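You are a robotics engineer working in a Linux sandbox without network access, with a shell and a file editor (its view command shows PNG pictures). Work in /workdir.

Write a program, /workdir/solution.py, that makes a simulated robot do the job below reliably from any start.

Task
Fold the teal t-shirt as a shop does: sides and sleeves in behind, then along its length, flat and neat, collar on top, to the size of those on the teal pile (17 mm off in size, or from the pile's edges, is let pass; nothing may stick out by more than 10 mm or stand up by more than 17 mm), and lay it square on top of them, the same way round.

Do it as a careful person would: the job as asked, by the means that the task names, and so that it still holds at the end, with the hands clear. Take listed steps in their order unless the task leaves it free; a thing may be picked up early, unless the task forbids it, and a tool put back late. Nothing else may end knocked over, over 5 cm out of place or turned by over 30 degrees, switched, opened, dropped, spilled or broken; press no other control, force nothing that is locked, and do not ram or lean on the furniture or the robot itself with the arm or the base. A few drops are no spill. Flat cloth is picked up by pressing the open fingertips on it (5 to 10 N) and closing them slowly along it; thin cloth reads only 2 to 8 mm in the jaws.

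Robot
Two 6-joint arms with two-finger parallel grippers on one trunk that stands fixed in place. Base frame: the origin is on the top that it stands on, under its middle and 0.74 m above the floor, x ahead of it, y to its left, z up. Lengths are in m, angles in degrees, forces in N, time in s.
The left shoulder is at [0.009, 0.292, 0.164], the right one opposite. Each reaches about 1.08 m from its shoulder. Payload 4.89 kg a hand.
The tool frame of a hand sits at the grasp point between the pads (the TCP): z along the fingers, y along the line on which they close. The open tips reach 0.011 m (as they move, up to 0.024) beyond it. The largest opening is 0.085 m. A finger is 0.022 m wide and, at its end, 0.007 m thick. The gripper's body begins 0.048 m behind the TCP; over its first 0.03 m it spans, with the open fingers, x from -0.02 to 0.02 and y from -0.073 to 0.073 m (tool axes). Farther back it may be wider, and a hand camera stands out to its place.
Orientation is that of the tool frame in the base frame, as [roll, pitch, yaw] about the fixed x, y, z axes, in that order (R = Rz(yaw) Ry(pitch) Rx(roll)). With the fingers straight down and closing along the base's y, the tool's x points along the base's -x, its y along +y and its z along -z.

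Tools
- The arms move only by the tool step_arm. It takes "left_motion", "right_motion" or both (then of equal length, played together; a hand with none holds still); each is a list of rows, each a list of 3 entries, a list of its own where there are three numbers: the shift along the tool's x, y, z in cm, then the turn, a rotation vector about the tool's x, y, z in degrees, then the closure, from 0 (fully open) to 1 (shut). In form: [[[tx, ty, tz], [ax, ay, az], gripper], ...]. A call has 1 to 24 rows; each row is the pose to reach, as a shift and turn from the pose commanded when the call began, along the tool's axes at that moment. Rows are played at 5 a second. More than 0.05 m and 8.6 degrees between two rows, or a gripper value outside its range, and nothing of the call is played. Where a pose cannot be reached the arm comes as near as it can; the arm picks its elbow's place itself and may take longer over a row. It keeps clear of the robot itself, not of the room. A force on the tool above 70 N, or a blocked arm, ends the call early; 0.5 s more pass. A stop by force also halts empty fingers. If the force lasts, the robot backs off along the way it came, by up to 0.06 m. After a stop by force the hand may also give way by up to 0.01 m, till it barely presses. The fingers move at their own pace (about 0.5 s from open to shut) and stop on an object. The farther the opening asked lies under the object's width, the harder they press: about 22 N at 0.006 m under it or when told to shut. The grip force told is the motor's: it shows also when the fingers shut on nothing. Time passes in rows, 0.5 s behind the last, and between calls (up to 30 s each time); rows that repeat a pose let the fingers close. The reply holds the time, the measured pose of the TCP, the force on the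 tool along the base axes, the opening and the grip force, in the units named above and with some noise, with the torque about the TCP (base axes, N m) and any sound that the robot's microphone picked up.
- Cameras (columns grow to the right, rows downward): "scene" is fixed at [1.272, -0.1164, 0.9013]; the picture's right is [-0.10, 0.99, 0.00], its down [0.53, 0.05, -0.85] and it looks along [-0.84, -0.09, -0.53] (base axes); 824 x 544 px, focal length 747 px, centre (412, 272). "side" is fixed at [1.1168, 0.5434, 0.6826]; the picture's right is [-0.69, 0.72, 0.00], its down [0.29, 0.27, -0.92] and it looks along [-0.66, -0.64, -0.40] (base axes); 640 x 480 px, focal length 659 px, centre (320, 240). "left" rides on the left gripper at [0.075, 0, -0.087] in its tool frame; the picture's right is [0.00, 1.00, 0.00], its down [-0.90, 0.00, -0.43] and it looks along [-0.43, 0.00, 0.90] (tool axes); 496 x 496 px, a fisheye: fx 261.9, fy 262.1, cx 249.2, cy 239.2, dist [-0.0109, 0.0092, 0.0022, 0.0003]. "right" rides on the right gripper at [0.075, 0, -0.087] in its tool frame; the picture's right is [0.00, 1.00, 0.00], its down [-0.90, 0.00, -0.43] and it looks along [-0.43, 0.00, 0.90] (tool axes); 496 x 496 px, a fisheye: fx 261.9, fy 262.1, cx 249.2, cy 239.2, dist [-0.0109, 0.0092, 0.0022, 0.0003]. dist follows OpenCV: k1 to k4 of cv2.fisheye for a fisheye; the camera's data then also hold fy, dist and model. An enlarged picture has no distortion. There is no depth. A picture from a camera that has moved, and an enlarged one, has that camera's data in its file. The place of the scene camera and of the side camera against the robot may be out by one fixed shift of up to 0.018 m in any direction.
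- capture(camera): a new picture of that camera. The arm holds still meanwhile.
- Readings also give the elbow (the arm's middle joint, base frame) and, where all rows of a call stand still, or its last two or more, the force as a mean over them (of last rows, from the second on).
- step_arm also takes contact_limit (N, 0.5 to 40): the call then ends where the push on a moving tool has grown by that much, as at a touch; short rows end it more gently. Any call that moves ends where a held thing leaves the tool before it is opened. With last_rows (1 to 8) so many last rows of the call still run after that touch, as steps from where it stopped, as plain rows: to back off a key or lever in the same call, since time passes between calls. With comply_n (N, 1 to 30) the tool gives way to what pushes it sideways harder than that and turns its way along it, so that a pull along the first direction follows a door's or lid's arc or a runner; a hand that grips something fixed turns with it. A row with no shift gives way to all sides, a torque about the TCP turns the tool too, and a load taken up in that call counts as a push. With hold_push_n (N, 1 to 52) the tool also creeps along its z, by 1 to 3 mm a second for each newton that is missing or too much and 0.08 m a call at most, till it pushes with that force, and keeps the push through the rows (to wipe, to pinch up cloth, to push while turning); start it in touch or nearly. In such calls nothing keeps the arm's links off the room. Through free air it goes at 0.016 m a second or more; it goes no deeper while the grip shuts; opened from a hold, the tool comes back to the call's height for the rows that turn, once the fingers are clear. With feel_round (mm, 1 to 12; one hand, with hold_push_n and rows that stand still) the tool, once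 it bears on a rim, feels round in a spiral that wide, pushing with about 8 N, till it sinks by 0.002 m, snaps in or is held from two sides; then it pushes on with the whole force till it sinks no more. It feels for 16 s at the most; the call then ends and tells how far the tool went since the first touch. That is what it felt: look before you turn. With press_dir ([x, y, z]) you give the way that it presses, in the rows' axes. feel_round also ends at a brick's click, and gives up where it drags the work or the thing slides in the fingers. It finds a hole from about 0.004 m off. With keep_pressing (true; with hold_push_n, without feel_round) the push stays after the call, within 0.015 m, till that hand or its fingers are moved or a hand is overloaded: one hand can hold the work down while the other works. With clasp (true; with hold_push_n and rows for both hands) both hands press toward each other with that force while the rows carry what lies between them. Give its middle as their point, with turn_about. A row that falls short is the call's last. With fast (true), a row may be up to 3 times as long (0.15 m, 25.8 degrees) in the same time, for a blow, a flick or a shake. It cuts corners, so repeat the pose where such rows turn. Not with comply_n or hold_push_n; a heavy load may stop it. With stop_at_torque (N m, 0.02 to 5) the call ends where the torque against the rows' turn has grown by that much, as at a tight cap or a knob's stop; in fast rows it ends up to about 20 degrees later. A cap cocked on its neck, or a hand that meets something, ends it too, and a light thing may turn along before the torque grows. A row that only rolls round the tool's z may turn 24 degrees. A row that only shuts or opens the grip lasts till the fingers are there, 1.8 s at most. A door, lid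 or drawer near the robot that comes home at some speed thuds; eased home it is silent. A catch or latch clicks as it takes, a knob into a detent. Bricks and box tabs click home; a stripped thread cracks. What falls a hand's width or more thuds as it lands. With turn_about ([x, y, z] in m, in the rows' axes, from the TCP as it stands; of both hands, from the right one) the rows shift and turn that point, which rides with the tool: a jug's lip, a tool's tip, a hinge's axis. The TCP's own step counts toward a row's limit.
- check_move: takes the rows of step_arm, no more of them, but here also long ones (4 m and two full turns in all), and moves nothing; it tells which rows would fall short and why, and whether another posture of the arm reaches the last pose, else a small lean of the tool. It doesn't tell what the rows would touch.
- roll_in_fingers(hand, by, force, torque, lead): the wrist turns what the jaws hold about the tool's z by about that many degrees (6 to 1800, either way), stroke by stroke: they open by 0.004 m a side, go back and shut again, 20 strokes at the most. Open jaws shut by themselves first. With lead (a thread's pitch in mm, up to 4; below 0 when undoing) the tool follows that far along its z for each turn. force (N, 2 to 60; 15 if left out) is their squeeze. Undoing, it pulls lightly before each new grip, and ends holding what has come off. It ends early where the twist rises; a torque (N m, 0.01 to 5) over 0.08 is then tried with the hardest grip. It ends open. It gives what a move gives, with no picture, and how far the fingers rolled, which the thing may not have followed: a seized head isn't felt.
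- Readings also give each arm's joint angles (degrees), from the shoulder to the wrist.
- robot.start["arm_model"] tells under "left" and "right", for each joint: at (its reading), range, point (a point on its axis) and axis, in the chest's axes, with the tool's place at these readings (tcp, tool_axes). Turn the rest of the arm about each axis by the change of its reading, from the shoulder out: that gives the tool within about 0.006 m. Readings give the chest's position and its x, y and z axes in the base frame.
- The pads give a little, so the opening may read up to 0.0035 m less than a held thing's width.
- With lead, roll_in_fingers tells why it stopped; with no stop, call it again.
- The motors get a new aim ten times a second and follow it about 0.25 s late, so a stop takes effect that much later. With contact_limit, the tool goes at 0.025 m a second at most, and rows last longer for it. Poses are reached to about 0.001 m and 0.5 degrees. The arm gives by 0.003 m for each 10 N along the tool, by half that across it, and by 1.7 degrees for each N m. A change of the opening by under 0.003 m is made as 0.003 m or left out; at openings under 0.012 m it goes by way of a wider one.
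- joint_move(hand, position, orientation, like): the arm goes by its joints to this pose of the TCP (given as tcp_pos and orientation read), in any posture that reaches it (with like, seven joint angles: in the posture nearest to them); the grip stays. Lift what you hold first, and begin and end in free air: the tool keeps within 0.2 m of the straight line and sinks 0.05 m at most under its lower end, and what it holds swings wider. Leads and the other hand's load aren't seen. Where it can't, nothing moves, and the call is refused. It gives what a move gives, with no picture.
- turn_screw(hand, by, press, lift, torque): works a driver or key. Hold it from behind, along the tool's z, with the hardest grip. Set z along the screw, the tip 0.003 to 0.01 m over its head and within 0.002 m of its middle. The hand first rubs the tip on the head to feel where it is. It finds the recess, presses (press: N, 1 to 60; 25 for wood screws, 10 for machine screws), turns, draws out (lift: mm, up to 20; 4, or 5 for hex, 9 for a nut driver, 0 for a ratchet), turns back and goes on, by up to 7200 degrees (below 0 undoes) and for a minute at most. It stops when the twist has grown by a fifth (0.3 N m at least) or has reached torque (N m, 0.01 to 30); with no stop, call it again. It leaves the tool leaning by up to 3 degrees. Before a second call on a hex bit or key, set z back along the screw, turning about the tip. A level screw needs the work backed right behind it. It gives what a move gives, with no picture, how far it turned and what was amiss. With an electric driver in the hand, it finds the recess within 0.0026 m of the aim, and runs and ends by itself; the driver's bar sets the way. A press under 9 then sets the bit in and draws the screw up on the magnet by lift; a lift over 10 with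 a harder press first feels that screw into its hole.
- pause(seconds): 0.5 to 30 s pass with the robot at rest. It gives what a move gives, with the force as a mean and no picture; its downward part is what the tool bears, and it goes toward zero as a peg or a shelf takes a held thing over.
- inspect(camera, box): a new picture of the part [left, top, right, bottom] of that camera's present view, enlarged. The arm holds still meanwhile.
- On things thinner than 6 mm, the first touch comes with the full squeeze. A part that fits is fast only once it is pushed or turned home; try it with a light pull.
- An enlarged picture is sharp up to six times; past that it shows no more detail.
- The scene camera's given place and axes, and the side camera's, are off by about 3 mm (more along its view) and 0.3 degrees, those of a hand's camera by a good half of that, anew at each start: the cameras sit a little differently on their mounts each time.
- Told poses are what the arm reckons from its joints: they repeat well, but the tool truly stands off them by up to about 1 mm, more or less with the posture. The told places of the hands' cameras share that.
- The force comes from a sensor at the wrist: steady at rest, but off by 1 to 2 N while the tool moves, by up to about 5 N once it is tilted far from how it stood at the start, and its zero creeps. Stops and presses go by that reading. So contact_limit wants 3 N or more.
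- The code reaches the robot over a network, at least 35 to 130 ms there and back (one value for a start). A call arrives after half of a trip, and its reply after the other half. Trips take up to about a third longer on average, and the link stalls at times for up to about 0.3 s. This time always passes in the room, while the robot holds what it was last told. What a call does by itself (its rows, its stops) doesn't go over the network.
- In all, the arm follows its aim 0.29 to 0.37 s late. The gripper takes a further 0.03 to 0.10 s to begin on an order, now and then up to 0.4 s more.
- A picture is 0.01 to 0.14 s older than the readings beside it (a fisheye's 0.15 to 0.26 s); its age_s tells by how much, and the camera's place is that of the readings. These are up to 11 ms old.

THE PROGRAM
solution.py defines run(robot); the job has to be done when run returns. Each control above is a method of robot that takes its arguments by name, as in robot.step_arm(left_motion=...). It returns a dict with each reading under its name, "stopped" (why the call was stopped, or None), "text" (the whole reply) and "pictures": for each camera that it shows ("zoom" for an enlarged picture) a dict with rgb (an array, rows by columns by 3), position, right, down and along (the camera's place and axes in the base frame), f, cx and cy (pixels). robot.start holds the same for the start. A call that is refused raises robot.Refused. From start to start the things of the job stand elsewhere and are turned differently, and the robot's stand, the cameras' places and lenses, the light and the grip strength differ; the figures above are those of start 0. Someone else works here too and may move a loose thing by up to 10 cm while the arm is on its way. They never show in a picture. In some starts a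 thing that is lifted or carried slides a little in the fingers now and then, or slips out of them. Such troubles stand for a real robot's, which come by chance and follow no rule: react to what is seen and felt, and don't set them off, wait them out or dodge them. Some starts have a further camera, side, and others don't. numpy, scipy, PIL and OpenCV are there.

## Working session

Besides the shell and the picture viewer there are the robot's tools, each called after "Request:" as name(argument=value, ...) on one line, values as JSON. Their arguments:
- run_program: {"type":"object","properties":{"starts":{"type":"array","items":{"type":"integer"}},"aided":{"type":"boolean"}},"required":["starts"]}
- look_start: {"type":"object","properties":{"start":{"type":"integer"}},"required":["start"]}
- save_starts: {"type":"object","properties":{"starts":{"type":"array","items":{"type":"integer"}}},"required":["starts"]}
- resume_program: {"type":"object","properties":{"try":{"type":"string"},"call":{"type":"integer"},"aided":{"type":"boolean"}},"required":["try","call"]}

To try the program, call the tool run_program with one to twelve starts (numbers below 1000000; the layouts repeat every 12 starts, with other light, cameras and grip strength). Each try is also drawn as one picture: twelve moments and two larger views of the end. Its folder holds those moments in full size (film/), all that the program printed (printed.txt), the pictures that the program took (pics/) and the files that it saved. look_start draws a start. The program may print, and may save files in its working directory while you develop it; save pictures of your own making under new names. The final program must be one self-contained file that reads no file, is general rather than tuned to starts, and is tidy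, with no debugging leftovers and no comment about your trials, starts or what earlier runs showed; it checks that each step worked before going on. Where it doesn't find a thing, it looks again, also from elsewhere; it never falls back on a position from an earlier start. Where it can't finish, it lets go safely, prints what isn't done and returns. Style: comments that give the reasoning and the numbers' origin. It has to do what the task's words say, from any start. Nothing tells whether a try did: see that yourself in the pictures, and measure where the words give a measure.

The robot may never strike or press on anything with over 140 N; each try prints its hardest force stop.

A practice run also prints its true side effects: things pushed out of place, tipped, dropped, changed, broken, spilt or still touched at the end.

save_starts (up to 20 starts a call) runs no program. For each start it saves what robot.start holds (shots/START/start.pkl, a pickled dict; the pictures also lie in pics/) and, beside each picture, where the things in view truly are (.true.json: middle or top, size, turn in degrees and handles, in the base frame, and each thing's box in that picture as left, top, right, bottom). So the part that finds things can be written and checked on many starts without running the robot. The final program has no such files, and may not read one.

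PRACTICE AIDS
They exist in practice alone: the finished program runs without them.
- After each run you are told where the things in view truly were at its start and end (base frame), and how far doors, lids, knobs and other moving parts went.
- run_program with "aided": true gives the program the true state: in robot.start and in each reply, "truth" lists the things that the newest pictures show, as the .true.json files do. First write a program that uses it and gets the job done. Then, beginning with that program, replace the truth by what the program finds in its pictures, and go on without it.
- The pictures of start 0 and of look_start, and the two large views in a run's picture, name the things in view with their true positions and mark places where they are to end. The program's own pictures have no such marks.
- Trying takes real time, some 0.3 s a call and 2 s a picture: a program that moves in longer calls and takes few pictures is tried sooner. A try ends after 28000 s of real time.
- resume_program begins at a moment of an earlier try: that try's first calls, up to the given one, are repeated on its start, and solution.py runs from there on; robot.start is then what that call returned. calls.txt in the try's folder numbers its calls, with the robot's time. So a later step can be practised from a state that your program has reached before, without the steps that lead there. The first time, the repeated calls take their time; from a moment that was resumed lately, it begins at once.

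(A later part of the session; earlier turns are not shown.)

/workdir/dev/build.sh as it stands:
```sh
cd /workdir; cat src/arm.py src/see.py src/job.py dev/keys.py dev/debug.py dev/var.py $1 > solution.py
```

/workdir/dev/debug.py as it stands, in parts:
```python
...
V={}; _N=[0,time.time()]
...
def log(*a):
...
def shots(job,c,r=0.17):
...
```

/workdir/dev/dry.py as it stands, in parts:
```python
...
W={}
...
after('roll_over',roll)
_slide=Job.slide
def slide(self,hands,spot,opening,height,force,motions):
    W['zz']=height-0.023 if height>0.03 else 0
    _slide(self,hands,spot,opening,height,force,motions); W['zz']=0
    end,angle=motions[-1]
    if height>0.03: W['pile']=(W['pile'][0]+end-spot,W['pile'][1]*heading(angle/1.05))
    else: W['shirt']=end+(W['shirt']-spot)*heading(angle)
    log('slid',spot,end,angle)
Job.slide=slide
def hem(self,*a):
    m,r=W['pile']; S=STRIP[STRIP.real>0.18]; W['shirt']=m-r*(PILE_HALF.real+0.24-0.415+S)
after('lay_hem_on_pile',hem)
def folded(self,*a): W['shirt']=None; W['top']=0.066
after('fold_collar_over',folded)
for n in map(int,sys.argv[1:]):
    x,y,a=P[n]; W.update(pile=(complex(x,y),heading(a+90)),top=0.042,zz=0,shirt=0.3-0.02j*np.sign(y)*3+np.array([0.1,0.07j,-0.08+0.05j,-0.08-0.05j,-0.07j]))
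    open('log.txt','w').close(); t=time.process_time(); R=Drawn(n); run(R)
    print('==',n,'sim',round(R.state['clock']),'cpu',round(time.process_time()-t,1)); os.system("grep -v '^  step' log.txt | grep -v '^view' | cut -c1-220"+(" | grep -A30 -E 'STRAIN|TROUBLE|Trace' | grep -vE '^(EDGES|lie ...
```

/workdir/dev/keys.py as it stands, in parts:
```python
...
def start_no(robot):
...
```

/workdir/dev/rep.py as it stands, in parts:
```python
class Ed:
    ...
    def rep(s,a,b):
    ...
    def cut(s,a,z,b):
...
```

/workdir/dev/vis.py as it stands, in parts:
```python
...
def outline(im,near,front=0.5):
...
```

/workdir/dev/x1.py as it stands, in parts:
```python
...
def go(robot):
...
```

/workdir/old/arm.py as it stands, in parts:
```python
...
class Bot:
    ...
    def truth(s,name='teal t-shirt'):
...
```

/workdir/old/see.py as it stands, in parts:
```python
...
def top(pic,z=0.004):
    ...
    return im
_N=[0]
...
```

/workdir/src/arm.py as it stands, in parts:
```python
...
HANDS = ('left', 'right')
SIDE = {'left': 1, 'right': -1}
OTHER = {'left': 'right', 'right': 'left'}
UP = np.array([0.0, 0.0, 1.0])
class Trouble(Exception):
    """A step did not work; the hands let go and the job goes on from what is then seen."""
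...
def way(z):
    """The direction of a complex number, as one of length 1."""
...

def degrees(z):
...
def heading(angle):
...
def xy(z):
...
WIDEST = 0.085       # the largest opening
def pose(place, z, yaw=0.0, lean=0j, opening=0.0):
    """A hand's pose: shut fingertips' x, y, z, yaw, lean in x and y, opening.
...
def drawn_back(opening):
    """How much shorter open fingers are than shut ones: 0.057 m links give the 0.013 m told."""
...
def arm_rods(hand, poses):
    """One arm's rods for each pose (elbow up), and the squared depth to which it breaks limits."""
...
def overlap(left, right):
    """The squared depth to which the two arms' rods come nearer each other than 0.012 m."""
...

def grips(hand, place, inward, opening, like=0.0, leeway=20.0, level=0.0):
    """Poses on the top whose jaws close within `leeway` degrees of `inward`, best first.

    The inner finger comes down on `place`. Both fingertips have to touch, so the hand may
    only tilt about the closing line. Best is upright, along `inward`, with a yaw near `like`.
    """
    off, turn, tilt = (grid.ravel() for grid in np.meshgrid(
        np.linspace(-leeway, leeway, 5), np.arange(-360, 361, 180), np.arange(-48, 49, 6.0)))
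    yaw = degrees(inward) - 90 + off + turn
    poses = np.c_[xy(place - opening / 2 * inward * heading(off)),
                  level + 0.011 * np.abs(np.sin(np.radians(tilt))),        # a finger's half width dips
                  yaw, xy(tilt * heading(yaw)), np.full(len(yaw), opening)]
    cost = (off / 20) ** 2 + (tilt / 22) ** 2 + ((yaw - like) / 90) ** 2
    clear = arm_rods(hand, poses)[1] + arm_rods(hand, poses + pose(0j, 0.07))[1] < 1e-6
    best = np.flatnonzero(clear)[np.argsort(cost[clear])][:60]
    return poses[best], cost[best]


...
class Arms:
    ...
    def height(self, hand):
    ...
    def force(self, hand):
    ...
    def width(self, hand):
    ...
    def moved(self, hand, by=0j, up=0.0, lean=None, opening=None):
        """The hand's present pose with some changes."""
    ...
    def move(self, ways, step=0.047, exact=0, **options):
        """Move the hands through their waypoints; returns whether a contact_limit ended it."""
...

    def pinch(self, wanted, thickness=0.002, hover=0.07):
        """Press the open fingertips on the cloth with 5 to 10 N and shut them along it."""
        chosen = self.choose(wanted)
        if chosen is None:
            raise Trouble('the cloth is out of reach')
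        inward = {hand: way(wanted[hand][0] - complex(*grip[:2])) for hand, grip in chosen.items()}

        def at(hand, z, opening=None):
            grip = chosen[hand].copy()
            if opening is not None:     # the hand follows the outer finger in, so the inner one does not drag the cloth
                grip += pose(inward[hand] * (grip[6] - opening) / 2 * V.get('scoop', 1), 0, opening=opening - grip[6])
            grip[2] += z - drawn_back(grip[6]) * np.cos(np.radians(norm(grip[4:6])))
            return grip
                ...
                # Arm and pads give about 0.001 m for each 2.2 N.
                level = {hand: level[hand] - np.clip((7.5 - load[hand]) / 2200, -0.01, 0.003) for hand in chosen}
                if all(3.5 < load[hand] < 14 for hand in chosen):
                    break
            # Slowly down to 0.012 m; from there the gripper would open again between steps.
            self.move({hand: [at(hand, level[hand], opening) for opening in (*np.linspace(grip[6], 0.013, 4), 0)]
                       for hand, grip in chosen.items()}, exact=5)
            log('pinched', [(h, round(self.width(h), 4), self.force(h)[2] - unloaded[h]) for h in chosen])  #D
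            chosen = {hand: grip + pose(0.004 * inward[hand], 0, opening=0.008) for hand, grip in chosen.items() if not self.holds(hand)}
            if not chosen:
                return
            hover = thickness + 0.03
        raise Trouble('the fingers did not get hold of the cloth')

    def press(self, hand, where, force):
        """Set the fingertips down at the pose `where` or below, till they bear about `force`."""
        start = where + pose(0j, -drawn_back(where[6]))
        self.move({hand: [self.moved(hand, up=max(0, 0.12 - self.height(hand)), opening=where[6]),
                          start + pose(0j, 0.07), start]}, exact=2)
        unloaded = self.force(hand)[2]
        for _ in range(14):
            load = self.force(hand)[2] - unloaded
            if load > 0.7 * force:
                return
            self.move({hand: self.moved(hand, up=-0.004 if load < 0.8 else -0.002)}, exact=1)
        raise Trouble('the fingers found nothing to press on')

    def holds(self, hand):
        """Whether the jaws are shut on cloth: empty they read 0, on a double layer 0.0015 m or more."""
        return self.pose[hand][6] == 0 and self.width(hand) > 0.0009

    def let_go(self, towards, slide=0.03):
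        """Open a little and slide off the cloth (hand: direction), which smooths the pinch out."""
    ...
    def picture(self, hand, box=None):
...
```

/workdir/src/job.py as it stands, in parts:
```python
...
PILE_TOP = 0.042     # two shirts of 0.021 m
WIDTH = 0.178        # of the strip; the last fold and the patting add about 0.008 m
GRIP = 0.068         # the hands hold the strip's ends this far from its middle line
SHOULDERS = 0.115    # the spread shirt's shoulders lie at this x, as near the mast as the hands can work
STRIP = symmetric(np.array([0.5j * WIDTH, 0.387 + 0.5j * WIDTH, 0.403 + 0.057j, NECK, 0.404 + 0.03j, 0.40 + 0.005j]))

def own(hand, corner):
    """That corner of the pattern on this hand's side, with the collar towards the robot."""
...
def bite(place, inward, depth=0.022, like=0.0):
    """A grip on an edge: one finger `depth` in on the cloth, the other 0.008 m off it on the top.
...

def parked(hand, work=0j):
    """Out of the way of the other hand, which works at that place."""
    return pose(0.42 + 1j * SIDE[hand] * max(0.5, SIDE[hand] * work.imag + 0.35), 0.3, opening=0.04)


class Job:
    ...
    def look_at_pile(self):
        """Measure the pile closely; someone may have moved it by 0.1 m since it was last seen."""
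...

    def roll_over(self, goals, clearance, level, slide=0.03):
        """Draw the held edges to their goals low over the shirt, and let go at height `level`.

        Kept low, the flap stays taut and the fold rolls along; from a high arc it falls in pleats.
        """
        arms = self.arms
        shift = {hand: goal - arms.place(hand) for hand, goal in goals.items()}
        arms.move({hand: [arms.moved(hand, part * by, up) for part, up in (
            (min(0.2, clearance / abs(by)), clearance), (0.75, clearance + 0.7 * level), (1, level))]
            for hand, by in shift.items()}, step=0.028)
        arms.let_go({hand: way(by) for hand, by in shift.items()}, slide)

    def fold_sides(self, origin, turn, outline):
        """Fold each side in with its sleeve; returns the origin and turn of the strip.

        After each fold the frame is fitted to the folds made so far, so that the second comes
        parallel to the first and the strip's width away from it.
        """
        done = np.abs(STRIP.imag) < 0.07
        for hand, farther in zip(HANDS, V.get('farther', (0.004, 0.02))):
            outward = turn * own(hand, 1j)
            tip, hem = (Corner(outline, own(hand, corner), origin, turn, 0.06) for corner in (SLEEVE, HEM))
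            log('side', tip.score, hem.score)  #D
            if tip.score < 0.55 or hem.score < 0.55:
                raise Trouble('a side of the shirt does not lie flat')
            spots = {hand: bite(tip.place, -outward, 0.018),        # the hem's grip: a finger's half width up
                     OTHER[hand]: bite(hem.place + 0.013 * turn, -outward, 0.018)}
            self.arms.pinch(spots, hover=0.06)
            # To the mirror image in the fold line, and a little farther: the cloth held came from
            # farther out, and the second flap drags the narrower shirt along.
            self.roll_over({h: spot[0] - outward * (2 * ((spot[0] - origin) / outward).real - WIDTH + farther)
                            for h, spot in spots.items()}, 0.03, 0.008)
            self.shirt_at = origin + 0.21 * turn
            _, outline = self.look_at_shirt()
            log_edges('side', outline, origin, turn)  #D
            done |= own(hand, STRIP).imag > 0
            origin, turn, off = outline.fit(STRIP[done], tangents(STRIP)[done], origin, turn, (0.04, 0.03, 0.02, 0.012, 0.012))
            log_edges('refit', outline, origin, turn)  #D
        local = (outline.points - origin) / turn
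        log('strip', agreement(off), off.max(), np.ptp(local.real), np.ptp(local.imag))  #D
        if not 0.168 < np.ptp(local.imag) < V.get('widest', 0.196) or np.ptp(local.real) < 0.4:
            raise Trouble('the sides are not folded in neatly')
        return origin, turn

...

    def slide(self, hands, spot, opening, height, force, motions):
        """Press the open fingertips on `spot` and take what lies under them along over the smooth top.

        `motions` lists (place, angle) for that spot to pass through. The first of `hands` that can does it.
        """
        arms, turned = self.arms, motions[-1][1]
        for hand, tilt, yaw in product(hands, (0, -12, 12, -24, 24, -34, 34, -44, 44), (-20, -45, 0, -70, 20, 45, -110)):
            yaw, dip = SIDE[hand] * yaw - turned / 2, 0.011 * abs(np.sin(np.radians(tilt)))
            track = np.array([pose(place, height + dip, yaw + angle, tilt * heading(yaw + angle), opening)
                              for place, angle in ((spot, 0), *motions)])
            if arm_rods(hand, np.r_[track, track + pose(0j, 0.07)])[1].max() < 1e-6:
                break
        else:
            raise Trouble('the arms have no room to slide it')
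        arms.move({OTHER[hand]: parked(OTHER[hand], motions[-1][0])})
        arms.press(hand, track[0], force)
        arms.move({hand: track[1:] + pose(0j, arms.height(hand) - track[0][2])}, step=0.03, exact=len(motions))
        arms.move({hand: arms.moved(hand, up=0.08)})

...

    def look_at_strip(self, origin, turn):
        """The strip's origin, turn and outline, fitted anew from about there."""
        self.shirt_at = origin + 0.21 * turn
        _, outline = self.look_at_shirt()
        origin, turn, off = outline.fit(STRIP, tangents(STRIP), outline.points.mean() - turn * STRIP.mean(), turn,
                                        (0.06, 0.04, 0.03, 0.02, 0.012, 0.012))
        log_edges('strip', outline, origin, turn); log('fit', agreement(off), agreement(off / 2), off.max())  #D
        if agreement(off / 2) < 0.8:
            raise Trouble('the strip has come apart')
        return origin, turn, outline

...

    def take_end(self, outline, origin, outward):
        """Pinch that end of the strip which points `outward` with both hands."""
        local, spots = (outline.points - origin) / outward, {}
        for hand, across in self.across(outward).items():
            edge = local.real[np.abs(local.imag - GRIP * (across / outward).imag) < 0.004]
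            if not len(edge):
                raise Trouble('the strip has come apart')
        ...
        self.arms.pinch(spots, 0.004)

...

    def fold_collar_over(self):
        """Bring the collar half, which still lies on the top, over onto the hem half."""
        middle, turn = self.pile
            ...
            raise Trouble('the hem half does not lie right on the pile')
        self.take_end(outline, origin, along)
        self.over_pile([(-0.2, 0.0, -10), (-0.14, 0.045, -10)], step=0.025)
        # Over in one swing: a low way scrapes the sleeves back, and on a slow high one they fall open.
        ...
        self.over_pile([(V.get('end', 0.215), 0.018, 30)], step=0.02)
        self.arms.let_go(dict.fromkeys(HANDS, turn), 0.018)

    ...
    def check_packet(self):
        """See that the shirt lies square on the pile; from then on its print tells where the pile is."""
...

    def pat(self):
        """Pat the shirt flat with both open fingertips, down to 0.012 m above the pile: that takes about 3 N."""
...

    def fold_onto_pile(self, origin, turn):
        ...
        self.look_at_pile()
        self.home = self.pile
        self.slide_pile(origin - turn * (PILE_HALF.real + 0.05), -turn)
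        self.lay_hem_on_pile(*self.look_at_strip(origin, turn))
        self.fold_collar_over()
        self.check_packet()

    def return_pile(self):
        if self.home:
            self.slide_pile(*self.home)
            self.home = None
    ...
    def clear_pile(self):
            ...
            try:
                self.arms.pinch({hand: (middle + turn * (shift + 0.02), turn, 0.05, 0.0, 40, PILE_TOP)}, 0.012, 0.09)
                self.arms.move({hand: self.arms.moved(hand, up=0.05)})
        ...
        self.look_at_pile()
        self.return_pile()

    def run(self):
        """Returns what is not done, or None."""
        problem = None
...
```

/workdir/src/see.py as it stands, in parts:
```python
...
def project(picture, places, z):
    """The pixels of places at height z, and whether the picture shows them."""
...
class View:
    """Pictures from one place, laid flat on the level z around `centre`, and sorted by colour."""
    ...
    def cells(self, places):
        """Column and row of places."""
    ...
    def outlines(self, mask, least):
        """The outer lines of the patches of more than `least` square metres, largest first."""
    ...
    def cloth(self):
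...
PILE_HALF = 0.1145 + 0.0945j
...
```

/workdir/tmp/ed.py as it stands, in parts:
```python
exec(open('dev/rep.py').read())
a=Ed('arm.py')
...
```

View /workdir/tmp/a.png

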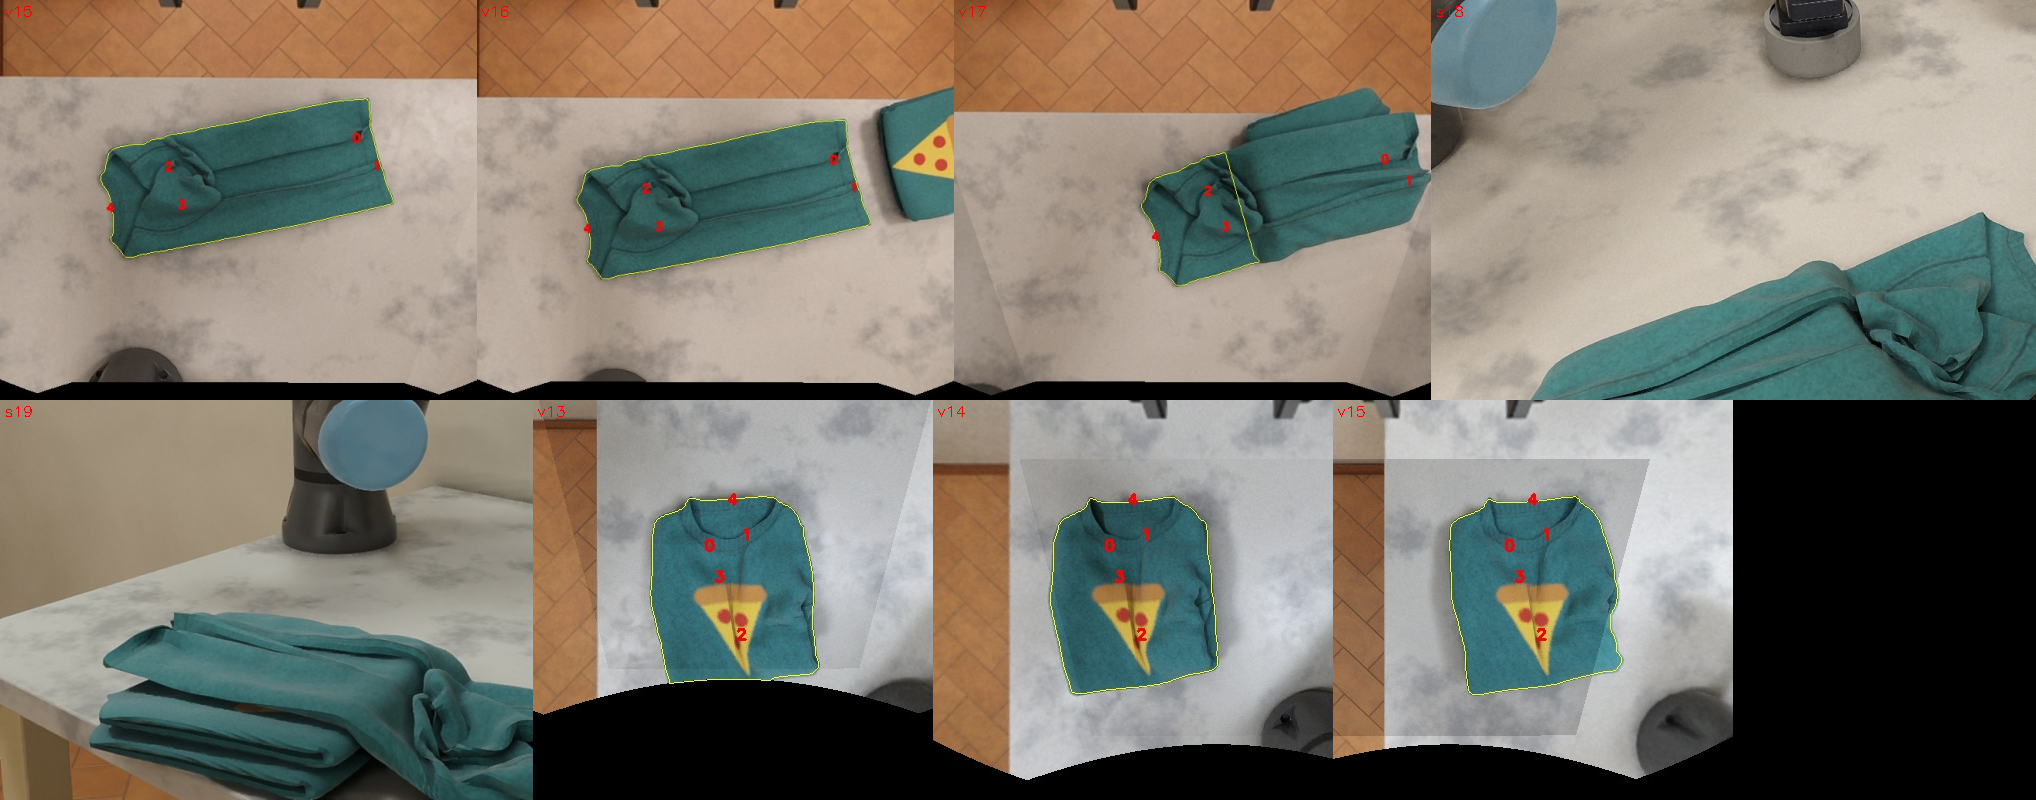

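```bash
cd /workdir && grep -A22 -m1 '^fit' runs/032_start4/log.txt | cut -c1-200;  grep -A14 -m1 '^fit' runs/032_start7/log.txt | cut -c1-200; grep -A22 -m1 '^packet' runs/032_start9/log.txt | cut -c1-200; tail -25 runs/032_start9/log.txt | grep step | cut -c1-200
```

```text
fit 0.757 0.938 0.019
  step 8 t 227.5 real 1021  err 0.001 (l (0.334 0.624 0.324) [0.0, 0.3, -0.2] 0.0400) (r (0.420 -0.500 0.324) [0.1, 0.3, 0.0] 0.0400) top (0.035)
pile 0.254+0.624j -2.917 (((0.252 0.621 0.031) -4.000) ((0.262 0.620 0.010) -6.000))
  step 1 t 228.6 real 1024  err 0.000 (r (0.420 -0.500 0.324) [0.1, 0.3, 0.2] 0.0400) top (0.035)
  step 11 t 231.8 real 1026  err 0.001 (l (0.254 0.623 0.058) [0.3, -0.1, -0.3] 0.0853) top (0.035)
  step 1 t 232.7 real 1027  err 0.000 (l (0.254 0.624 0.054) [0.2, 0.3, 0.3] 0.0853) top (0.035)
  step 1 t 233.6 real 1028  err 0.000 (l (0.254 0.624 0.050) [0.2, -0.2, 2.2] 0.0853) top (0.035)
  step 1 t 234.5 real 1030  err 0.001 (l (0.254 0.624 0.049) [0.2, -0.9, 3.7] 0.0853) top (0.035)
  step 23 t 239.9 real 1040  err 0.001 (l (0.403 0.118 0.049) [0.6, 1.8, 3.5] 0.0855) top (0.035)
  step 2 t 241.0 real 1043  err 0.001 (l (0.403 0.119 0.127) [0.0, 0.9, 0.2] 0.0853) top (0.035)
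  step 5 t 242.7 real 1044  err 0.001 (l (0.483 0.119 0.324) [-0.2, -0.2, -0.6] 0.0400) top (0.035)
pile 0.375+0.142j 72.5 (((0.373 0.140 0.031) 72.0) ((0.361 0.166 0.010) 66.0))
  step 1 t 243.8 real 1047  err 0.000 (r (0.420 -0.500 0.324) [0.1, 0.4, -0.2] 0.0400) top (0.035)
  step 8 t 246.5 real 1049  err 0.001 (l (0.375 0.142 0.058) [0.1, 0.0, 0.8] 0.0853) top (0.035)
  step 1 t 247.5 real 1050  err 0.001 (l (0.375 0.142 0.053) [0.0, 0.1, -0.3] 0.0853) top (0.035)
  step 1 t 248.4 real 1051  err 0.000 (l (0.375 0.142 0.050) [-0.7, 0.0, 2.5] 0.0853) top (0.035)
  step 1 t 249.3 real 1053  err 0.001 (l (0.375 0.142 0.049) [-0.6, 0.4, 3.5] 0.0853) top (0.035)
  step 1 t 250.3 real 1055  err 0.002 (l (0.375 0.142 0.048) [-1.5, 1.1, 6.2] 0.0853) top (0.035)
  step 8 t 252.6 real 1059  err 0.002 (l (0.404 0.119 0.048) [-1.4, 2.1, 5.6] 0.0855) top (0.035)
  step 2 t 253.7 real 1061  err 0.001 (l (0.404 0.119 0.126) [0.1, 0.2, -0.5] 0.0853) top (0.035)
  step 5 t 255.5 real 1063  err 0.000 (l (0.483 0.119 0.324) [0.2, -0.1, -0.4] 0.0400) top (0.035)
pile 0.404+0.117j 86.2 (((0.402 0.118 0.031) 85.0) ((0.394 0.141 0.010) 80.0))
  step 12 t 258.8 real 1068  err 0.001 (r (0.453 -0.254 0.403) [-0.1, -0.3, -0.8] 0.0400) (l (0.420 0.500 0.323) [0.8, 0.1, 0.1] 0.0396) top (0.035)
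fit 0.786 0.953 0.014
  step 8 t 150.3 real 617  err 0.001 (l (0.346 0.656 0.324) [0.4, 0.2, 0.5] 0.0400) (r (0.419 -0.500 0.324) [0.0, 0.3, 0.0] 0.0405) top (0.035)
pile 0.265+0.657j 6.436 (((0.264 0.654 0.031) 6.000) ((0.276 0.663 0.010) 3.000))
  step 1 t 151.5 real 620  err 0.001 (r (0.419 -0.500 0.324) [-0.1, 0.5, 0.3] 0.0405) top (0.035)
  step 11 t 154.8 real 622  err 0.001 (l (0.265 0.657 0.057) [0.0, 0.2, 0.1] 0.0849) top (0.035)
  step 1 t 155.7 real 623  err 0.000 (l (0.265 0.657 0.054) [0.4, 0.2, -0.1] 0.0849) top (0.035)
  step 1 t 156.5 real 624  err 0.000 (l (0.266 0.657 0.050) [0.2, -0.8, 1.8] 0.0851) top (0.035)
  step 1 t 157.4 real 625  err 0.001 (l (0.266 0.657 0.049) [0.2, -0.8, 3.5] 0.0851) top (0.035)
  step 1 t 158.3 real 626  err 0.002 (l (0.266 0.657 0.048) [0.2, -1.1, 6.0] 0.0856) top (0.035)
  step 24 t 163.8 real 633  err 0.001 (l (0.395 0.183 0.047) [-0.7, 1.9, 5.0] 0.0856) top (0.035)
  step 4 t 165.3 real 635  err 0.002 (l (0.402 0.116 0.047) [1.0, 2.2, 6.1] 0.0856) top (0.035)
  step 2 t 166.4 real 636  err 0.001 (l (0.401 0.115 0.126) [0.0, -0.2, -0.2] 0.0849) top (0.035)
  step 5 t 168.0 real 637  err 0.001 (l (0.481 0.116 0.324) [0.6, 0.1, -0.5] 0.0405) top (0.035)
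pile 0.403+0.114j 89.4 (((0.402 0.115 0.031) 89.0) ((0.400 0.125 0.010) 86.0))
  step 12 t 171.3 real 641  err 0.001 (r (0.452 -0.258 0.404) [-0.1, 0.1, 0.5] 0.0405) (l (0.420 0.500 0.324) [0.4, -0.5, -0.3] 0.0405) top (0.035)
packet 0.024+0.007j 1.467 over (0.014 0.012) larger (0.006 0.005)
pile 0.460+0.100j 82.9 (((0.464 0.102 0.031) 82.0) ((0.468 0.112 0.010) 80.0))
  step 1 t 232.4 real 911  err 0.000 (r (0.420 -0.500 0.324) [-0.2, 0.6, -0.3] 0.0396) top (0.079)
  step 7 t 234.9 real 917  err 0.000 (l (0.469 0.103 0.074) [1.1, 0.6, -0.5] 0.0848) top (0.079)
  step 1 t 235.8 real 924  err 0.000 (l (0.470 0.103 0.070) [0.7, 0.5, -0.1] 0.0848) top (0.078)
  step 1 t 236.7 real 934  err 0.000 (l (0.470 0.103 0.066) [0.6, 0.1, 0.5] 0.0848) top (0.077)
  step 1 t 237.7 real 943  err 0.001 (l (0.470 0.102 0.065) [0.6, 0.4, 1.1] 0.0848) top (0.076)
  step 1 t 238.6 real 954  err 0.002 (l (0.470 0.102 0.064) [0.3, 0.9, 2.4] 0.0852) top (0.077)
  step 1 t 239.5 real 963  err 0.002 (l (0.470 0.102 0.062) [0.2, -0.1, 5.4] 0.0856) top (0.077)
  step 18 t 243.8 real 1007  err 0.001 (l (0.216 0.218 0.061) [1.1, 0.5, 3.4] 0.0860) top (0.077)
  step 2 t 245.0 real 1016  err 0.001 (l (0.215 0.217 0.140) [-0.6, 0.5, -1.1] 0.0848) top (0.078)
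  step 9 t 247.5 real 1017  err 0.001 (l (0.292 0.224 0.324) [0.1, 0.2, -1.0] 0.0404) top (0.078)
TRUTH view 12 t 247.5 ((0.270 0.268 0.056) (0.287 0.222 0.051) (0.233 0.243 0.047) (0.226 0.223 0.057)) (0.325 0.258 0.043) top 0.078 open 0.290 rect (0.187 0.222)
EDGES placed 0.109+0.201j 12.0 sides -86/104 -83/105 -83/106 -81/106 -81/99 ends 4/196 3/225 0/219 2/230 3/218
FINAL top 0.078 corners (-0.109+0.101j -0.106-0.086j 0.114-0.063j 0.110+0.083j) own (0.057+0.032j 0.064-0.017j 0.015+0.015j 0.004-0.003j) pile moved 0.011-0.003j
packet 0.024+0.007j 1.467 over (0.014 0.011) larger (0.006 0.005)
pile 0.213+0.225j 12.0 (((0.221 0.225 0.031) 12.0) ((0.231 0.238 0.010) 9.000))
  step 1 t 248.6 real 1021  err 0.001 (r (0.419 -0.500 0.324) [0.0, 0.4, -0.1] 0.0396) top (0.078)
  step 24 t 254.2 real 1058  err 0.004 (l (0.183 0.239 0.066) [-0.2, -3.5, 11.6] 0.0848) top (0.077)
  step 24 t 259.7 real 1099  err 0.001 (l (0.244 0.200 0.107) [0.4, 0.4, -0.6] 0.0852) top (0.076)
  step 17 t 263.8 real 1114  err 0.001 (l (0.292 0.211 0.157) [0.0, -0.1, -0.4] 0.0852) top (0.076)
  step 5 t 265.6 real 1116  err 0.001 (l (0.295 0.223 0.323) [-0.2, -0.3, -1.0] 0.0404) top (0.076)
TRUTH view 13 t 265.6 ((0.276 0.282 0.057) (0.290 0.234 0.051) (0.236 0.258 0.047) (0.229 0.239 0.055)) (0.331 0.265 0.043) top 0.076 open 0.290 rect (0.184 0.222)
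  step 1 t 235.8 real 924  err 0.000 (l (0.470 0.103 0.070) [0.7, 0.5, -0.1] 0.0848) top (0.078)
  step 1 t 236.7 real 934  err 0.000 (l (0.470 0.103 0.066) [0.6, 0.1, 0.5] 0.0848) top (0.077)
  step 1 t 237.7 real 943  err 0.001 (l (0.470 0.102 0.065) [0.6, 0.4, 1.1] 0.0848) top (0.076)
  step 1 t 238.6 real 954  err 0.002 (l (0.470 0.102 0.064) [0.3, 0.9, 2.4] 0.0852) top (0.077)
  step 1 t 239.5 real 963  err 0.002 (l (0.470 0.102 0.062) [0.2, -0.1, 5.4] 0.0856) top (0.077)
  step 18 t 243.8 real 1007  err 0.001 (l (0.216 0.218 0.061) [1.1, 0.5, 3.4] 0.0860) top (0.077)
  step 2 t 245.0 real 1016  err 0.001 (l (0.215 0.217 0.140) [-0.6, 0.5, -1.1] 0.0848) top (0.078)
  step 9 t 247.5 real 1017  err 0.001 (l (0.292 0.224 0.324) [0.1, 0.2, -1.0] 0.0404) top (0.078)
  step 1 t 248.6 real 1021  err 0.001 (r (0.419 -0.500 0.324) [0.0, 0.4, -0.1] 0.0396) top (0.078)
  step 24 t 254.2 real 1058  err 0.004 (l (0.183 0.239 0.066) [-0.2, -3.5, 11.6] 0.0848) top (0.077)
  step 24 t 259.7 real 1099  err 0.001 (l (0.244 0.200 0.107) [0.4, 0.4, -0.6] 0.0852) top (0.076)
  step 17 t 263.8 real 1114  err 0.001 (l (0.292 0.211 0.157) [0.0, -0.1, -0.4] 0.0852) top (0.076)
  step 5 t 265.6 real 1116  err 0.001 (l (0.295 0.223 0.323) [-0.2, -0.3, -1.0] 0.0404) top (0.076)
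```

```bash
cd /workdir && cat > dev/grips.py <<'EOF'
import re,glob,sys,collections
res=[]
for d in sum((glob.glob(f'runs/{t}_start*') for t in sys.argv[1:]),[]):
    L=open(d+'/log.txt').read().split('\n'); cur={}; last={}; ctx=''
    for l in L:
        if l.startswith('  step'):
            for h,w in re.findall(r'\((l|r) \([^)]*\) \[[^\]]*\] ([\d.]+)\)',l):
                w=float(w); last[h]=w
                if h in cur:
                    if w>0.012: res.append((cur[h][0],'ok',cur[h][1])); del cur[h]
                    elif w<0.0005: res.append((cur[h][0],'lost' if cur[h][0]>0.0005 else 'empty',cur[h][1])); del cur[h]
        elif l.startswith('pinched'):
            for h in re.findall(r'\((l|r)\w+ ',l):
                if last[h]<0.0005: res.append((0,'empty',ctx))
                else: cur[h]=(last[h],ctx)
        elif re.match('lie|diagonal|side|fit|beyond|taut',l): ctx=l.split()[0]
C=collections.Counter((round(min(w,0.005)*2000)/2,r) for w,r,c in res); print(sorted(C.items()))
C=collections.defaultdict(list)
for w,r,c in res: C[c].append(round(w*1e3,1) if r!='lost' else -round(w*1e3,1))
for c,v in C.items(): print(c,len(v),'empty',sum(x==0 for x in v),'lost',[x for x in v if x<0],'thin',sum(0<x<1.9 for x in v),'median',sorted(v)[len(v)//2])
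EOF
python3 dev/grips.py 032; ls runs | cut -c1-3 | uniq -c | awk '$1>5'; python3 dev/grips.py 022
```

```text
[((0.0, 'empty'), 9), ((1.0, 'lost'), 1), ((1.0, 'ok'), 2), ((1.5, 'lost'), 4), ((1.5, 'ok'), 11), ((2.0, 'ok'), 45), ((2.5, 'ok'), 53), ((3.0, 'ok'), 54), ((3.5, 'ok'), 23), ((4.0, 'ok'), 10), ((4.5, 'ok'), 5), ((5.0, 'ok'), 4)]
lie 37 empty 0 lost [-1.6] thin 3 median 2.3
diagonal 48 empty 1 lost [-1.2] thin 1 median 2.6
taut 38 empty 1 lost [] thin 2 median 2.9
side 48 empty 0 lost [] thin 4 median 2.6
fit 22 empty 0 lost [] thin 2 median 3.2
beyond 28 empty 7 lost [-1.5, -1.6, -1.6] thin 1 median 2.0
      8 005
      6 006
     12 008
     12 009
     12 018
     12 019
     12 020
      6 021
     12 022
     12 032
[((0.0, 'empty'), 11), ((1.0, 'ok'), 1), ((1.5, 'ok'), 12), ((2.0, 'ok'), 42), ((2.5, 'ok'), 54), ((3.0, 'ok'), 66), ((3.5, 'ok'), 25), ((4.0, 'ok'), 15), ((4.5, 'ok'), 6), ((5.0, 'ok'), 12)]
lie 58 empty 0 lost [] thin 2 median 2.5
diagonal 56 empty 6 lost [] thin 2 median 2.4
taut 62 empty 1 lost [] thin 2 median 3.0
side 68 empty 4 lost [] thin 7 median 3.2
```

```bash
cd /workdir && cat dev/rep.py && python3 - <<'EOF'
exec(open('dev/rep.py').read()); j=Ed('job.py'); a=Ed('arm.py')
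a.rep("like=0.0, leeway=20.0, level=0.0):","like=0.0, rake=0.0, leeway=20.0, level=0.0):")
a.rep("yaw, xy(tilt * heading(yaw)), np.full","yaw, xy(tilt * heading(yaw) + rake * inward * heading(off)), np.full")
a.rep("def pinch(self, wanted, thickness=0.002, hover=0.07):","def pinch(self, wanted, thickness=0.002, hover=0.07, least=0.0009):")
a.rep("for hand, grip in chosen.items() if not self.holds(hand)}","\n                      for hand, grip in chosen.items() if self.width(hand) < least}")
a.rep(" / 2 * V.get('scoop', 1), 0,"," / 2, 0,")
a.cut("    def press(self","    def holds(self",'''    def press(self, spots, force):
        """Set the fingertips down at their poses or below, till each hand bears `force`."""
        spots = {hand: spot + pose(0j, -drawn_back(spot[6])) for hand, spot in spots.items()}
        self.move({hand: [self.moved(hand, up=max(0, 0.12 - self.height(hand)), opening=spot[6]),
                          spot + pose(0j, 0.07), spot] for hand, spot in spots.items()}, exact=2)
        unloaded = {hand: self.force(hand)[2] for hand in spots}
        for _ in range(14):
            loads = {hand: self.force(hand)[2] - unloaded[hand] for hand in spots}
            deeper = {hand: self.moved(hand, up=-0.004 if load < 0.8 else -0.002)
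                      for hand, load in loads.items() if load < force}
            if not deeper:
                return
            self.move(deeper, exact=1)
        raise Trouble('the fingers found nothing to press on')

''')
j.rep("WIDTH = 0.178 ","WIDTH = 0.174 ")
j.rep("STRIP = symm","STATION = 0.36       # the last fold is made along this x: 0.05 m inside the nearest front edge, clear of the bases\nSTRIP = symm")
j.rep("def roll_over(self, goals, clearance, level, slide=0.03):","def roll_over(self, goals, levels):")
j.rep('''            (min(0.2, clearance / abs(by)), clearance), (0.75, clearance + 0.7 * level), (1, level))]
            for hand, by in shift.items()}, step=0.028)
        arms.let_go({hand: way(by) for hand, by in shift.items()}, slide)''','''            (min(0.2, 0.03 / abs(by)), 0.03), (0.75, 0.028 + levels[hand]), (1, levels[hand]))]
            for hand, by in shift.items()}, step=0.028)
        arms.let_go({hand: way(by) for hand, by in shift.items()})''')
j.rep("for hand, farther in zip(HANDS, V.get('farther', (0.004, 0.02))):","for hand, farther, level in zip(HANDS, V['farther'], V['levels']):")
j.rep('''for h, spot in spots.items()}, 0.03, 0.008)
''','''for h, spot in spots.items()}, {hand: level, OTHER[hand]: 0.008})
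            if V['sleeve']:  #D
                at = [origin + turn * own(hand, np.conj(p) + 1j * WIDTH) for p in (0.29 + 0.225j, 0.265 + 0.205j, 0.245 + 0.185j, 0.29 + 0.185j, 0.32 + 0.19j, 0.345 + 0.15j)]  #D
                now = self.arms.pose[hand]  #D
                self.arms.move({hand: [pose(p, z, now[3], complex(*now[4:6]), 0.012) for p in at for z in (0.045, 0.007, 0.007, 0.007, 0.045, 0.045)], OTHER[hand]: parked(OTHER[hand])})  #D
''')
j.rep("if not 0.168 < np.ptp","if not 0.165 < np.ptp")
j.cut("    def slide(self","    def look_at_strip(",'''    def slide(self, tracks, force):
        """Press the open fingertips down and take what lies under them along over the smooth top."""
        arms = self.arms
        arms.press({hand: track[0] for hand, track in tracks.items()}, force)
        arms.move({hand: track[1:] + pose(0j, arms.height(hand) - track[0][2]) for hand, track in tracks.items()},
                  step=0.03, exact=min(map(len, tracks.values())) - 1)
        arms.move({hand: arms.moved(hand, up=0.08) for hand in tracks})

    def swing_strip(self, origin, turn, side):
        """Turn the strip by both its ends till its hem points to that side; returns its origin and turn.

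        It turns about a point near its hem, so that the collar clears the arm's base. It ends with
        its hem near the middle, where both hands can work one behind the other.
        """
        collar = 'left' if side < 0 else 'right'
        pivot, angle, end = origin + 0.12 * turn, degrees(-1j * side / turn), STATION - 0.05j * side
        frames = [(pivot - 0.12 * turn * heading(a), a) for a in np.linspace(0, angle, 7)] + [(end, angle)]
        ways = [sliding_tracks(hand, [(at + along * turn * heading(a), a) for at, a in frames], 0.008, 0.04)
                for hand, along in ((collar, 0.385), (OTHER[collar], 0.03))]
        for (first, first_rods), (second, second_rods) in product(*ways):
            if overlap(first_rods, second_rods).max() < 1e-6:
                self.slide({collar: first, OTHER[collar]: second}, 3)
                return end, -1j * side
        raise Trouble('the arms have no room to turn the strip')

    def slide_pile(self, middle, turn):
        """Slide and turn the pile to there, looking after each go.

        It turns only from x = 0.35 m outwards, where its corners clear the arms' bases, and a
        twentieth less than the fingers do. Under less than 5 N its shirts shift on each other.
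        """
        for _ in range(4):
            start, angle = self.pile[0], degrees(turn / self.pile[1])
            if abs(start - middle) < 0.01 and abs(angle) < 4:
                return
            first, last = (complex(max(0.35, place.real), place.imag) if abs(start - middle) > 0.1 else place
                           for place in (start, middle))
            motions = [(start, 0), *((first + part * (last - first), part * angle * 1.05) for part in np.arange(7) / 6),
                       (middle, angle * 1.05)]
            for hand in sorted(HANDS, key=lambda hand: -SIDE[hand] * (start + middle).imag):
                tracks = sliding_tracks(hand, motions, PILE_TOP + (0.02 if self.covered else 0.006), WIDEST)
                if tracks:
                    break
            else:
                raise Trouble('the arms have no room to slide the pile')
            self.arms.move({OTHER[hand]: parked(OTHER[hand], middle)})
            self.slide({hand: tracks[0][0]}, 5.5)
            self.pile = (middle, turn)
            self.look_at_pile()
        raise Trouble('the pile does not slide as it should')

''')
j.rep('''def parked(''','''def sliding_tracks(hand, motions, height, opening):
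    """The ways (poses, rods) in which a hand can take both fingertips through (place, angle), best first."""
    found = []
    for tilt, yaw in product((0, -12, 12, -24, 24, -34, 34, -44, 44), (-20, -45, 0, -70, 20, 45, -110)):
        yaw, dip = SIDE[hand] * yaw - motions[-1][1] / 2, 0.011 * abs(np.sin(np.radians(tilt)))
        track = np.array([pose(place, height + dip, yaw + angle, tilt * heading(yaw + angle), opening)
                          for place, angle in motions])
        rods, broken = arm_rods(hand, np.r_[track, track + pose(0j, 0.07)])
        if broken.max() < 1e-6:
            found.append((track, rods))
    return found


def parked(''')
j.cut("    def take_end(","    def fold_collar_over(",'''    def take_end(self, outline, origin, outward, depth, rake=0.0):
        """Pinch that end of the strip which points `outward` with both hands.

        Returns how far the grips lie from the pile's fold end, and by how much each is ahead of their
        mean. An end that lies askew has to be carried so, or the strip swings to one side.
        """
        local, spots = (outline.points - origin) / outward, {}
        for hand, across in self.across(outward).items():
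            edge = local.real[np.abs(local.imag - GRIP * (across / outward).imag) < 0.004]
            if not len(edge):
                raise Trouble('the strip has come apart')
            spots[hand] = (*bite(origin + edge.max() * outward + GRIP * across, -outward, depth,
                                 -180.0 * SIDE[hand] * (across.real > 0)), rake)   # the cameras point away from each other
        self.arms.pinch(spots, 0.004, least=0.0018)
        ahead = np.array([((self.arms.place(hand) - self.pile[0]) / self.pile[1]).real for hand in HANDS])
        return -ahead.mean() - PILE_HALF.real, ahead - ahead.mean()

    def over_pile(self, path, skew, **options):
        """Move both hands through (distance from the pile's fold end, height above the pile, lean back)."""
        middle, turn = self.pile
        self.arms.move({hand: [pose(middle + turn * (ahead + lead - PILE_HALF.real) + (GRIP + V.get('apart', 0.002)) * across,
                                    PILE_TOP + up, self.arms.pose[hand][3], -lean * turn) for ahead, up, lean in path]
                        for (hand, across), lead in zip(self.across(turn).items(), skew)}, **options)

    def lay_hem_on_pile(self, origin, turn, outline):
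        """Lay the strip's hem half on the pile; lifted first, it does not drag the pile along."""
        if abs((origin - self.pile[0]) / self.pile[1] + PILE_HALF.real + 0.05) > 0.04:
            raise Trouble('the shirt and the pile are out of line')
        _, skew = self.take_end(outline, origin, -turn, 0.023)
        self.covered = True
        self.over_pile([(-0.03, 0.04, 0), (0.02, 0.14, 0), (0.05, 0.175, 0)], skew, step=0.025)
        self.over_pile([(V.get('hem', 0.178), 0.008, 0)], skew, step=0.02)
        self.arms.let_go(dict.fromkeys(HANDS, self.pile[1]), 0.018)

''')
j.cut("        self.take_end(outline, origin, along)\n","        self.arms.let_go(dict.fromkeys(HANDS, turn), 0.018)",'''        reach, skew = self.take_end(outline, origin, along, *V['shoulder'])
        log('reach', reach, skew)  #D
        self.over_pile([(-reach - 0.003, 0.0, -10), (0.055 - reach, 0.045, -10)], skew, step=0.025)
        # Over in one swing: a low way scrapes the sleeves back, and on a slow high one they fall open.
        self.over_pile([(ahead * reach / 0.195, up * reach / 0.195, lean) for ahead, up, lean in V['flip']], -skew, step=0.148, fast=True)
        self.over_pile([(reach + V.get('end', 0.018), 0.018, 30)], -skew, step=0.02)
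''')
j.rep('''        self.home = self.pile
''','''        if abs(origin.real - STATION) > 0.03 or abs(turn.real) > 0.12:      # else the pile would go too near the edge
            raise Trouble('the strip did not turn as it should')
        self.home = self.pile
''')
j.rep('''        self.fold_collar_over()
        self.check_packet()
''','''        self.fold_collar_over()
        self.pat()
        shots(self, (*xy(self.pile[0]), 0.05))  #D
        log('HEIGHT', self.packet_height(), [t['top_z'] for t in truth(self)])  #D
        self.check_packet()
''')
j.rep('''                self.return_pile()
                self.pat()
                self.check_packet()
''','''                self.return_pile()
''')
j.rep("turn, 0.05, 0.0, 40, PILE_TOP)","turn, 0.05, 0.0, 0.0, 40, PILE_TOP)")
j.rep('''    def pat(self):''','''    def packet_height(self):
        """The top of the shirt on the pile, seen level from beyond its fold end at the height allowed."""
        middle, turn = self.pile
        hand = 'left' if turn.imag < 0 else 'right'
        # Leaning 45 degrees with the camera underneath, that is 0.025 m above the fingertips and 0.13 m behind them.
        level = pose(middle - 0.2 * turn, HIGHEST - 0.025, degrees(turn), 45 * turn, WIDEST)
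        self.arms.move({OTHER[hand]: parked(OTHER[hand], middle)})
        self.arms.move({hand: [self.arms.moved(hand, up=max(0, 0.15 - self.arms.height(hand))),
                               level + pose(0j, 0.1), level]}, exact=1)
        wide = self.arms.picture(hand)
        u, v, _ = project(wide, middle + 0.15j * turn * np.array([1, -1]), np.array([-0.04, 0.15]))
        pictures = [wide, self.arms.picture(hand, [int(edge) for edge in (u.min(), v.min(), u.max(), v.max())])]
        self.arms.move({hand: level + pose(0j, 0.1)})
        # The view is laid on the upright plane through the pile's middle, with the real part upwards.
        frame = np.array([UP, [*xy(1j * turn), 0], [*xy(-turn), 0]])
        view = View([{**picture, 'position': frame @ (picture['position'] - np.r_[xy(middle), 0]),
                      **{axis: frame @ picture[axis] for axis in ('right', 'down', 'along')}} for picture in pictures],
                    0.0, 0.03 + 0j, 0.1 + 0.15j, 0.0006)
        line = view.outlines(view.cloth(), 0.005)[0]
        cv2.imwrite('h%02d.jpg' % _N[0], cv2.polylines(np.ascontiguousarray(view.rgb[:, :, ::-1]), [view.cells(line)], True, (0, 255, 255), 1))  #D
        return line.real.max()

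    def pat(self):''')
j.rep("STATION = 0.36 ","HIGHEST = 0.08       # the pile, a shirt like its own and the 0.017 m that anything may stand up\nSTATION = 0.36 ")
EOF
cat > dev/var.py <<'EOF'
def variants(robot):
    try: n=start_no(robot)
    except Exception: n=0
    return dict(n=n,tries=4,rounds=4,until=260,widest=0.21,limit=0.03,
      shoulder=[(0.03,0),(0.024,6),(0.03,6)][n%3],sleeve=(n//3)%2,
      levels=[(0.008,0.008),(0.012,0.018)][(n//6)%2],farther=[(0.004,0.02),(0.004,0.018)][(n//6)%2],
      zlay=[(0.57,0.325,-10),(0.335,0.165,-25),(0.365,0.125,-25),(0.405,0.011,-25)],
      flip=[(-0.05,0.145,0),(0.085,0.16,15),(0.19,0.07,30),(0.205,0.035,30),(0.205,0.035,30)])
EOF
python3 - <<'EOF'
s=open('/workdir/dev/dry.py').read()
a=s.index('_slide=Job.slide'); b=s.index('def hem(self')
s=s[:a]+'''_slide=Job.slide
def slide(self,tracks,force):
    t=next(iter(tracks.values())); height=t[0][2]; spot,end,angle=complex(*t[0][:2]),complex(*t[-1][:2]),t[-1][3]-t[0][3]
    W['zz']=height-0.023 if height>0.03 else 0
    _slide(self,tracks,force); W['zz']=0
    if height>0.03: W['pile']=(W['pile'][0]+end-spot,W['pile'][1]*heading(angle/1.05))
    else: W['shirt']=end+(W['shirt']-spot)*heading(angle)
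    log('slid',[t[0] for t in tracks.values()],end,angle)
Job.slide=slide
_ph=Job.packet_height
def ph(self):
    try: return _ph(self)
    except IndexError: return 0.07
Job.packet_height=ph
'''+s[b:]
s=s.replace('''os.system("grep -v''','''sys.stdout.flush(); os.system("grep -v''').replace("grep -A30 -E 'STRAIN|TROUBLE|Trace' | grep -vE '^(EDGES|lie|taut|pinched|pile|diagonal|strip)'","grep -E 'STRAIN|TROUBLE|Trace|Error|File|slid'")
open('/workdir/dev/dry.py','w').write(s)
EOF
sh dev/build.sh; python3 dev/dry.py 0 1 2 3 4 5 6 7 8 9 10 11
```

```text
class Ed:
    def __init__(s,f): s.f='/workdir/src/'+f; s.s=open(s.f).read()
    def rep(s,a,b):
        assert s.s.count(a)==1,(a,s.s.count(a)); s.s=s.s.replace(a,b); s.save()
    def cut(s,a,z,b):
        assert s.s.count(a)==1,(a,s.s.count(a)); i=s.s.index(a); j=s.s.index(z,i+1); s.s=s.s[:i]+b+s.s[j:]; s.save()
    def save(s): open(s.f,'w').write(s.s)
== 0 sim 226 cpu 3.0
slid ((0.140 0.090 0.012 25.0 -21.8 -10.1 0.040) (0.495 0.090 0.008 65.0 0.000 0.000 0.040)) 0.360+0.435j -90.0
slid ((0.380 -0.281 0.048 -27.3 0.000 0.000 0.085)) 0.361-0.114j 94.6
slid ((0.362 -0.114 0.062 67.4 0.000 0.000 0.085)) 0.380-0.281j -94.8
== 1 sim 226 cpu 2.3
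slid ((0.140 0.070 0.012 25.0 -21.8 -10.1 0.040) (0.495 0.070 0.008 65.0 0.000 0.000 0.040)) 0.360+0.435j -90.0
slid ((0.381 -0.301 0.048 -24.6 0.000 0.000 0.085)) 0.361-0.114j 89.2
slid ((0.362 -0.114 0.062 64.6 0.000 0.000 0.085)) 0.381-0.301j -89.2
== 2 sim 224 cpu 2.2
slid ((0.140 0.010 0.010 25.0 -10.9 -5.070 0.040) (0.495 0.010 0.008 65.0 0.000 0.000 0.040)) 0.360+0.435j -90.0
slid ((0.303 -0.369 0.050 -27.3 -10.7 5.500 0.085)) 0.361-0.114j 94.6
slid ((0.362 -0.114 0.064 67.3 -4.629 -11.1 0.085)) 0.303-0.369j -94.6
== 3 sim 244 cpu 3.8
slid ((0.140 -0.000 0.010 25.0 -10.9 -5.070 0.040) (0.495 -0.000 0.008 65.0 0.000 0.000 0.040)) 0.360+0.435j -90.0
slid ((0.362 -0.465 0.048 -28.3 0.000 0.000 0.085)) 0.361-0.114j 96.6
slid ((0.362 -0.114 0.062 68.4 0.000 0.000 0.085)) 0.362-0.465j -96.7
== 4 sim 247 cpu 3.5
slid ((0.140 -0.000 0.010 -25.0 -10.9 5.073 0.040) (0.495 -0.000 0.008 -65.0 0.000 0.000 0.040)) 0.360-0.435j 90.0
slid ((0.252 0.621 0.048 -69.3 0.000 0.000 0.085)) 0.360+0.114j 98.6
slid ((0.359 0.114 0.062 29.2 0.000 0.000 0.085)) 0.252+0.621j -98.4
== 5 sim 247 cpu 2.6
slid ((0.140 -0.000 0.010 25.0 -10.9 -5.070 0.040) (0.495 -0.000 0.008 65.0 0.000 0.000 0.040)) 0.360+0.435j -90.0
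slid ((0.314 -0.534 0.048 -30.9 0.000 0.000 0.085)) 0.361-0.114j 101.9
slid ((0.362 -0.114 0.062 71.0 0.000 0.000 0.085)) 0.314-0.534j -101.9
== 6 sim 231 cpu 2.3
slid ((0.140 0.130 0.012 -0.009 -24.0 0.004 0.040) (0.495 0.130 0.008 65.0 0.000 0.000 0.040)) 0.360+0.435j -90.0
slid ((0.277 -0.248 0.050 -11.9 -11.7 2.475 0.085)) 0.361-0.114j 63.8
slid ((0.361 -0.114 0.064 51.8 -7.418 -9.433 0.085)) 0.277-0.248j -63.6
== 7 sim 227 cpu 2.4
slid ((0.140 -0.000 0.010 -25.0 -10.9 5.073 0.040) (0.495 -0.000 0.008 -65.0 0.000 0.000 0.040)) 0.360-0.435j 90.0
slid ((0.264 0.654 0.048 -64.1 0.000 0.000 0.085)) 0.360+0.114j 88.3
slid ((0.360 0.114 0.062 24.1 0.000 0.000 0.085)) 0.264+0.654j -88.3
== 8 sim 228 cpu 2.3
slid ((0.140 0.040 0.010 -0.008 -12.0 0.002 0.040) (0.495 0.040 0.008 65.0 0.000 0.000 0.040)) 0.360+0.435j -90.0
slid ((0.377 -0.329 0.048 -31.5 0.000 0.000 0.085)) 0.361-0.114j 102.9
slid ((0.362 -0.114 0.062 71.5 0.000 0.000 0.085)) 0.377-0.329j -103.0
== 9 sim 249 cpu 2.3
slid ((0.140 -0.160 0.014 -0.008 -34.0 0.005 0.040) (0.495 -0.160 0.008 -65.0 0.000 0.000 0.040)) 0.360-0.435j 90.0
slid ((0.214 0.226 0.052 -58.9 -12.4 20.5 0.085)) 0.360+0.114j 77.8
slid ((0.360 0.114 0.066 18.8 -22.7 -7.751 0.085)) 0.214+0.226j -77.7
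== 10 sim 252 cpu 2.5
slid ((0.140 0.100 0.012 25.0 -21.8 -10.1 0.040) (0.495 0.100 0.008 65.0 0.000 0.000 0.040)) 0.360+0.435j -90.0
slid ((0.284 -0.270 0.050 -18.3 -11.4 3.773 0.085)) 0.361-0.114j 76.7
slid ((0.361 -0.114 0.064 58.3 -6.297 -10.2 0.085)) 0.284-0.270j -76.7
== 11 sim 248 cpu 2.9
slid ((0.140 0.030 0.010 25.0 -10.9 -5.070 0.040) (0.495 0.030 0.008 65.0 0.000 0.000 0.040)) 0.360+0.435j -90.0
slid ((0.380 -0.338 0.048 -32.6 0.000 0.000 0.085)) 0.361-0.114j 105.1
slid ((0.362 -0.114 0.062 72.6 0.000 0.000 0.085)) 0.380-0.338j -105.2
```

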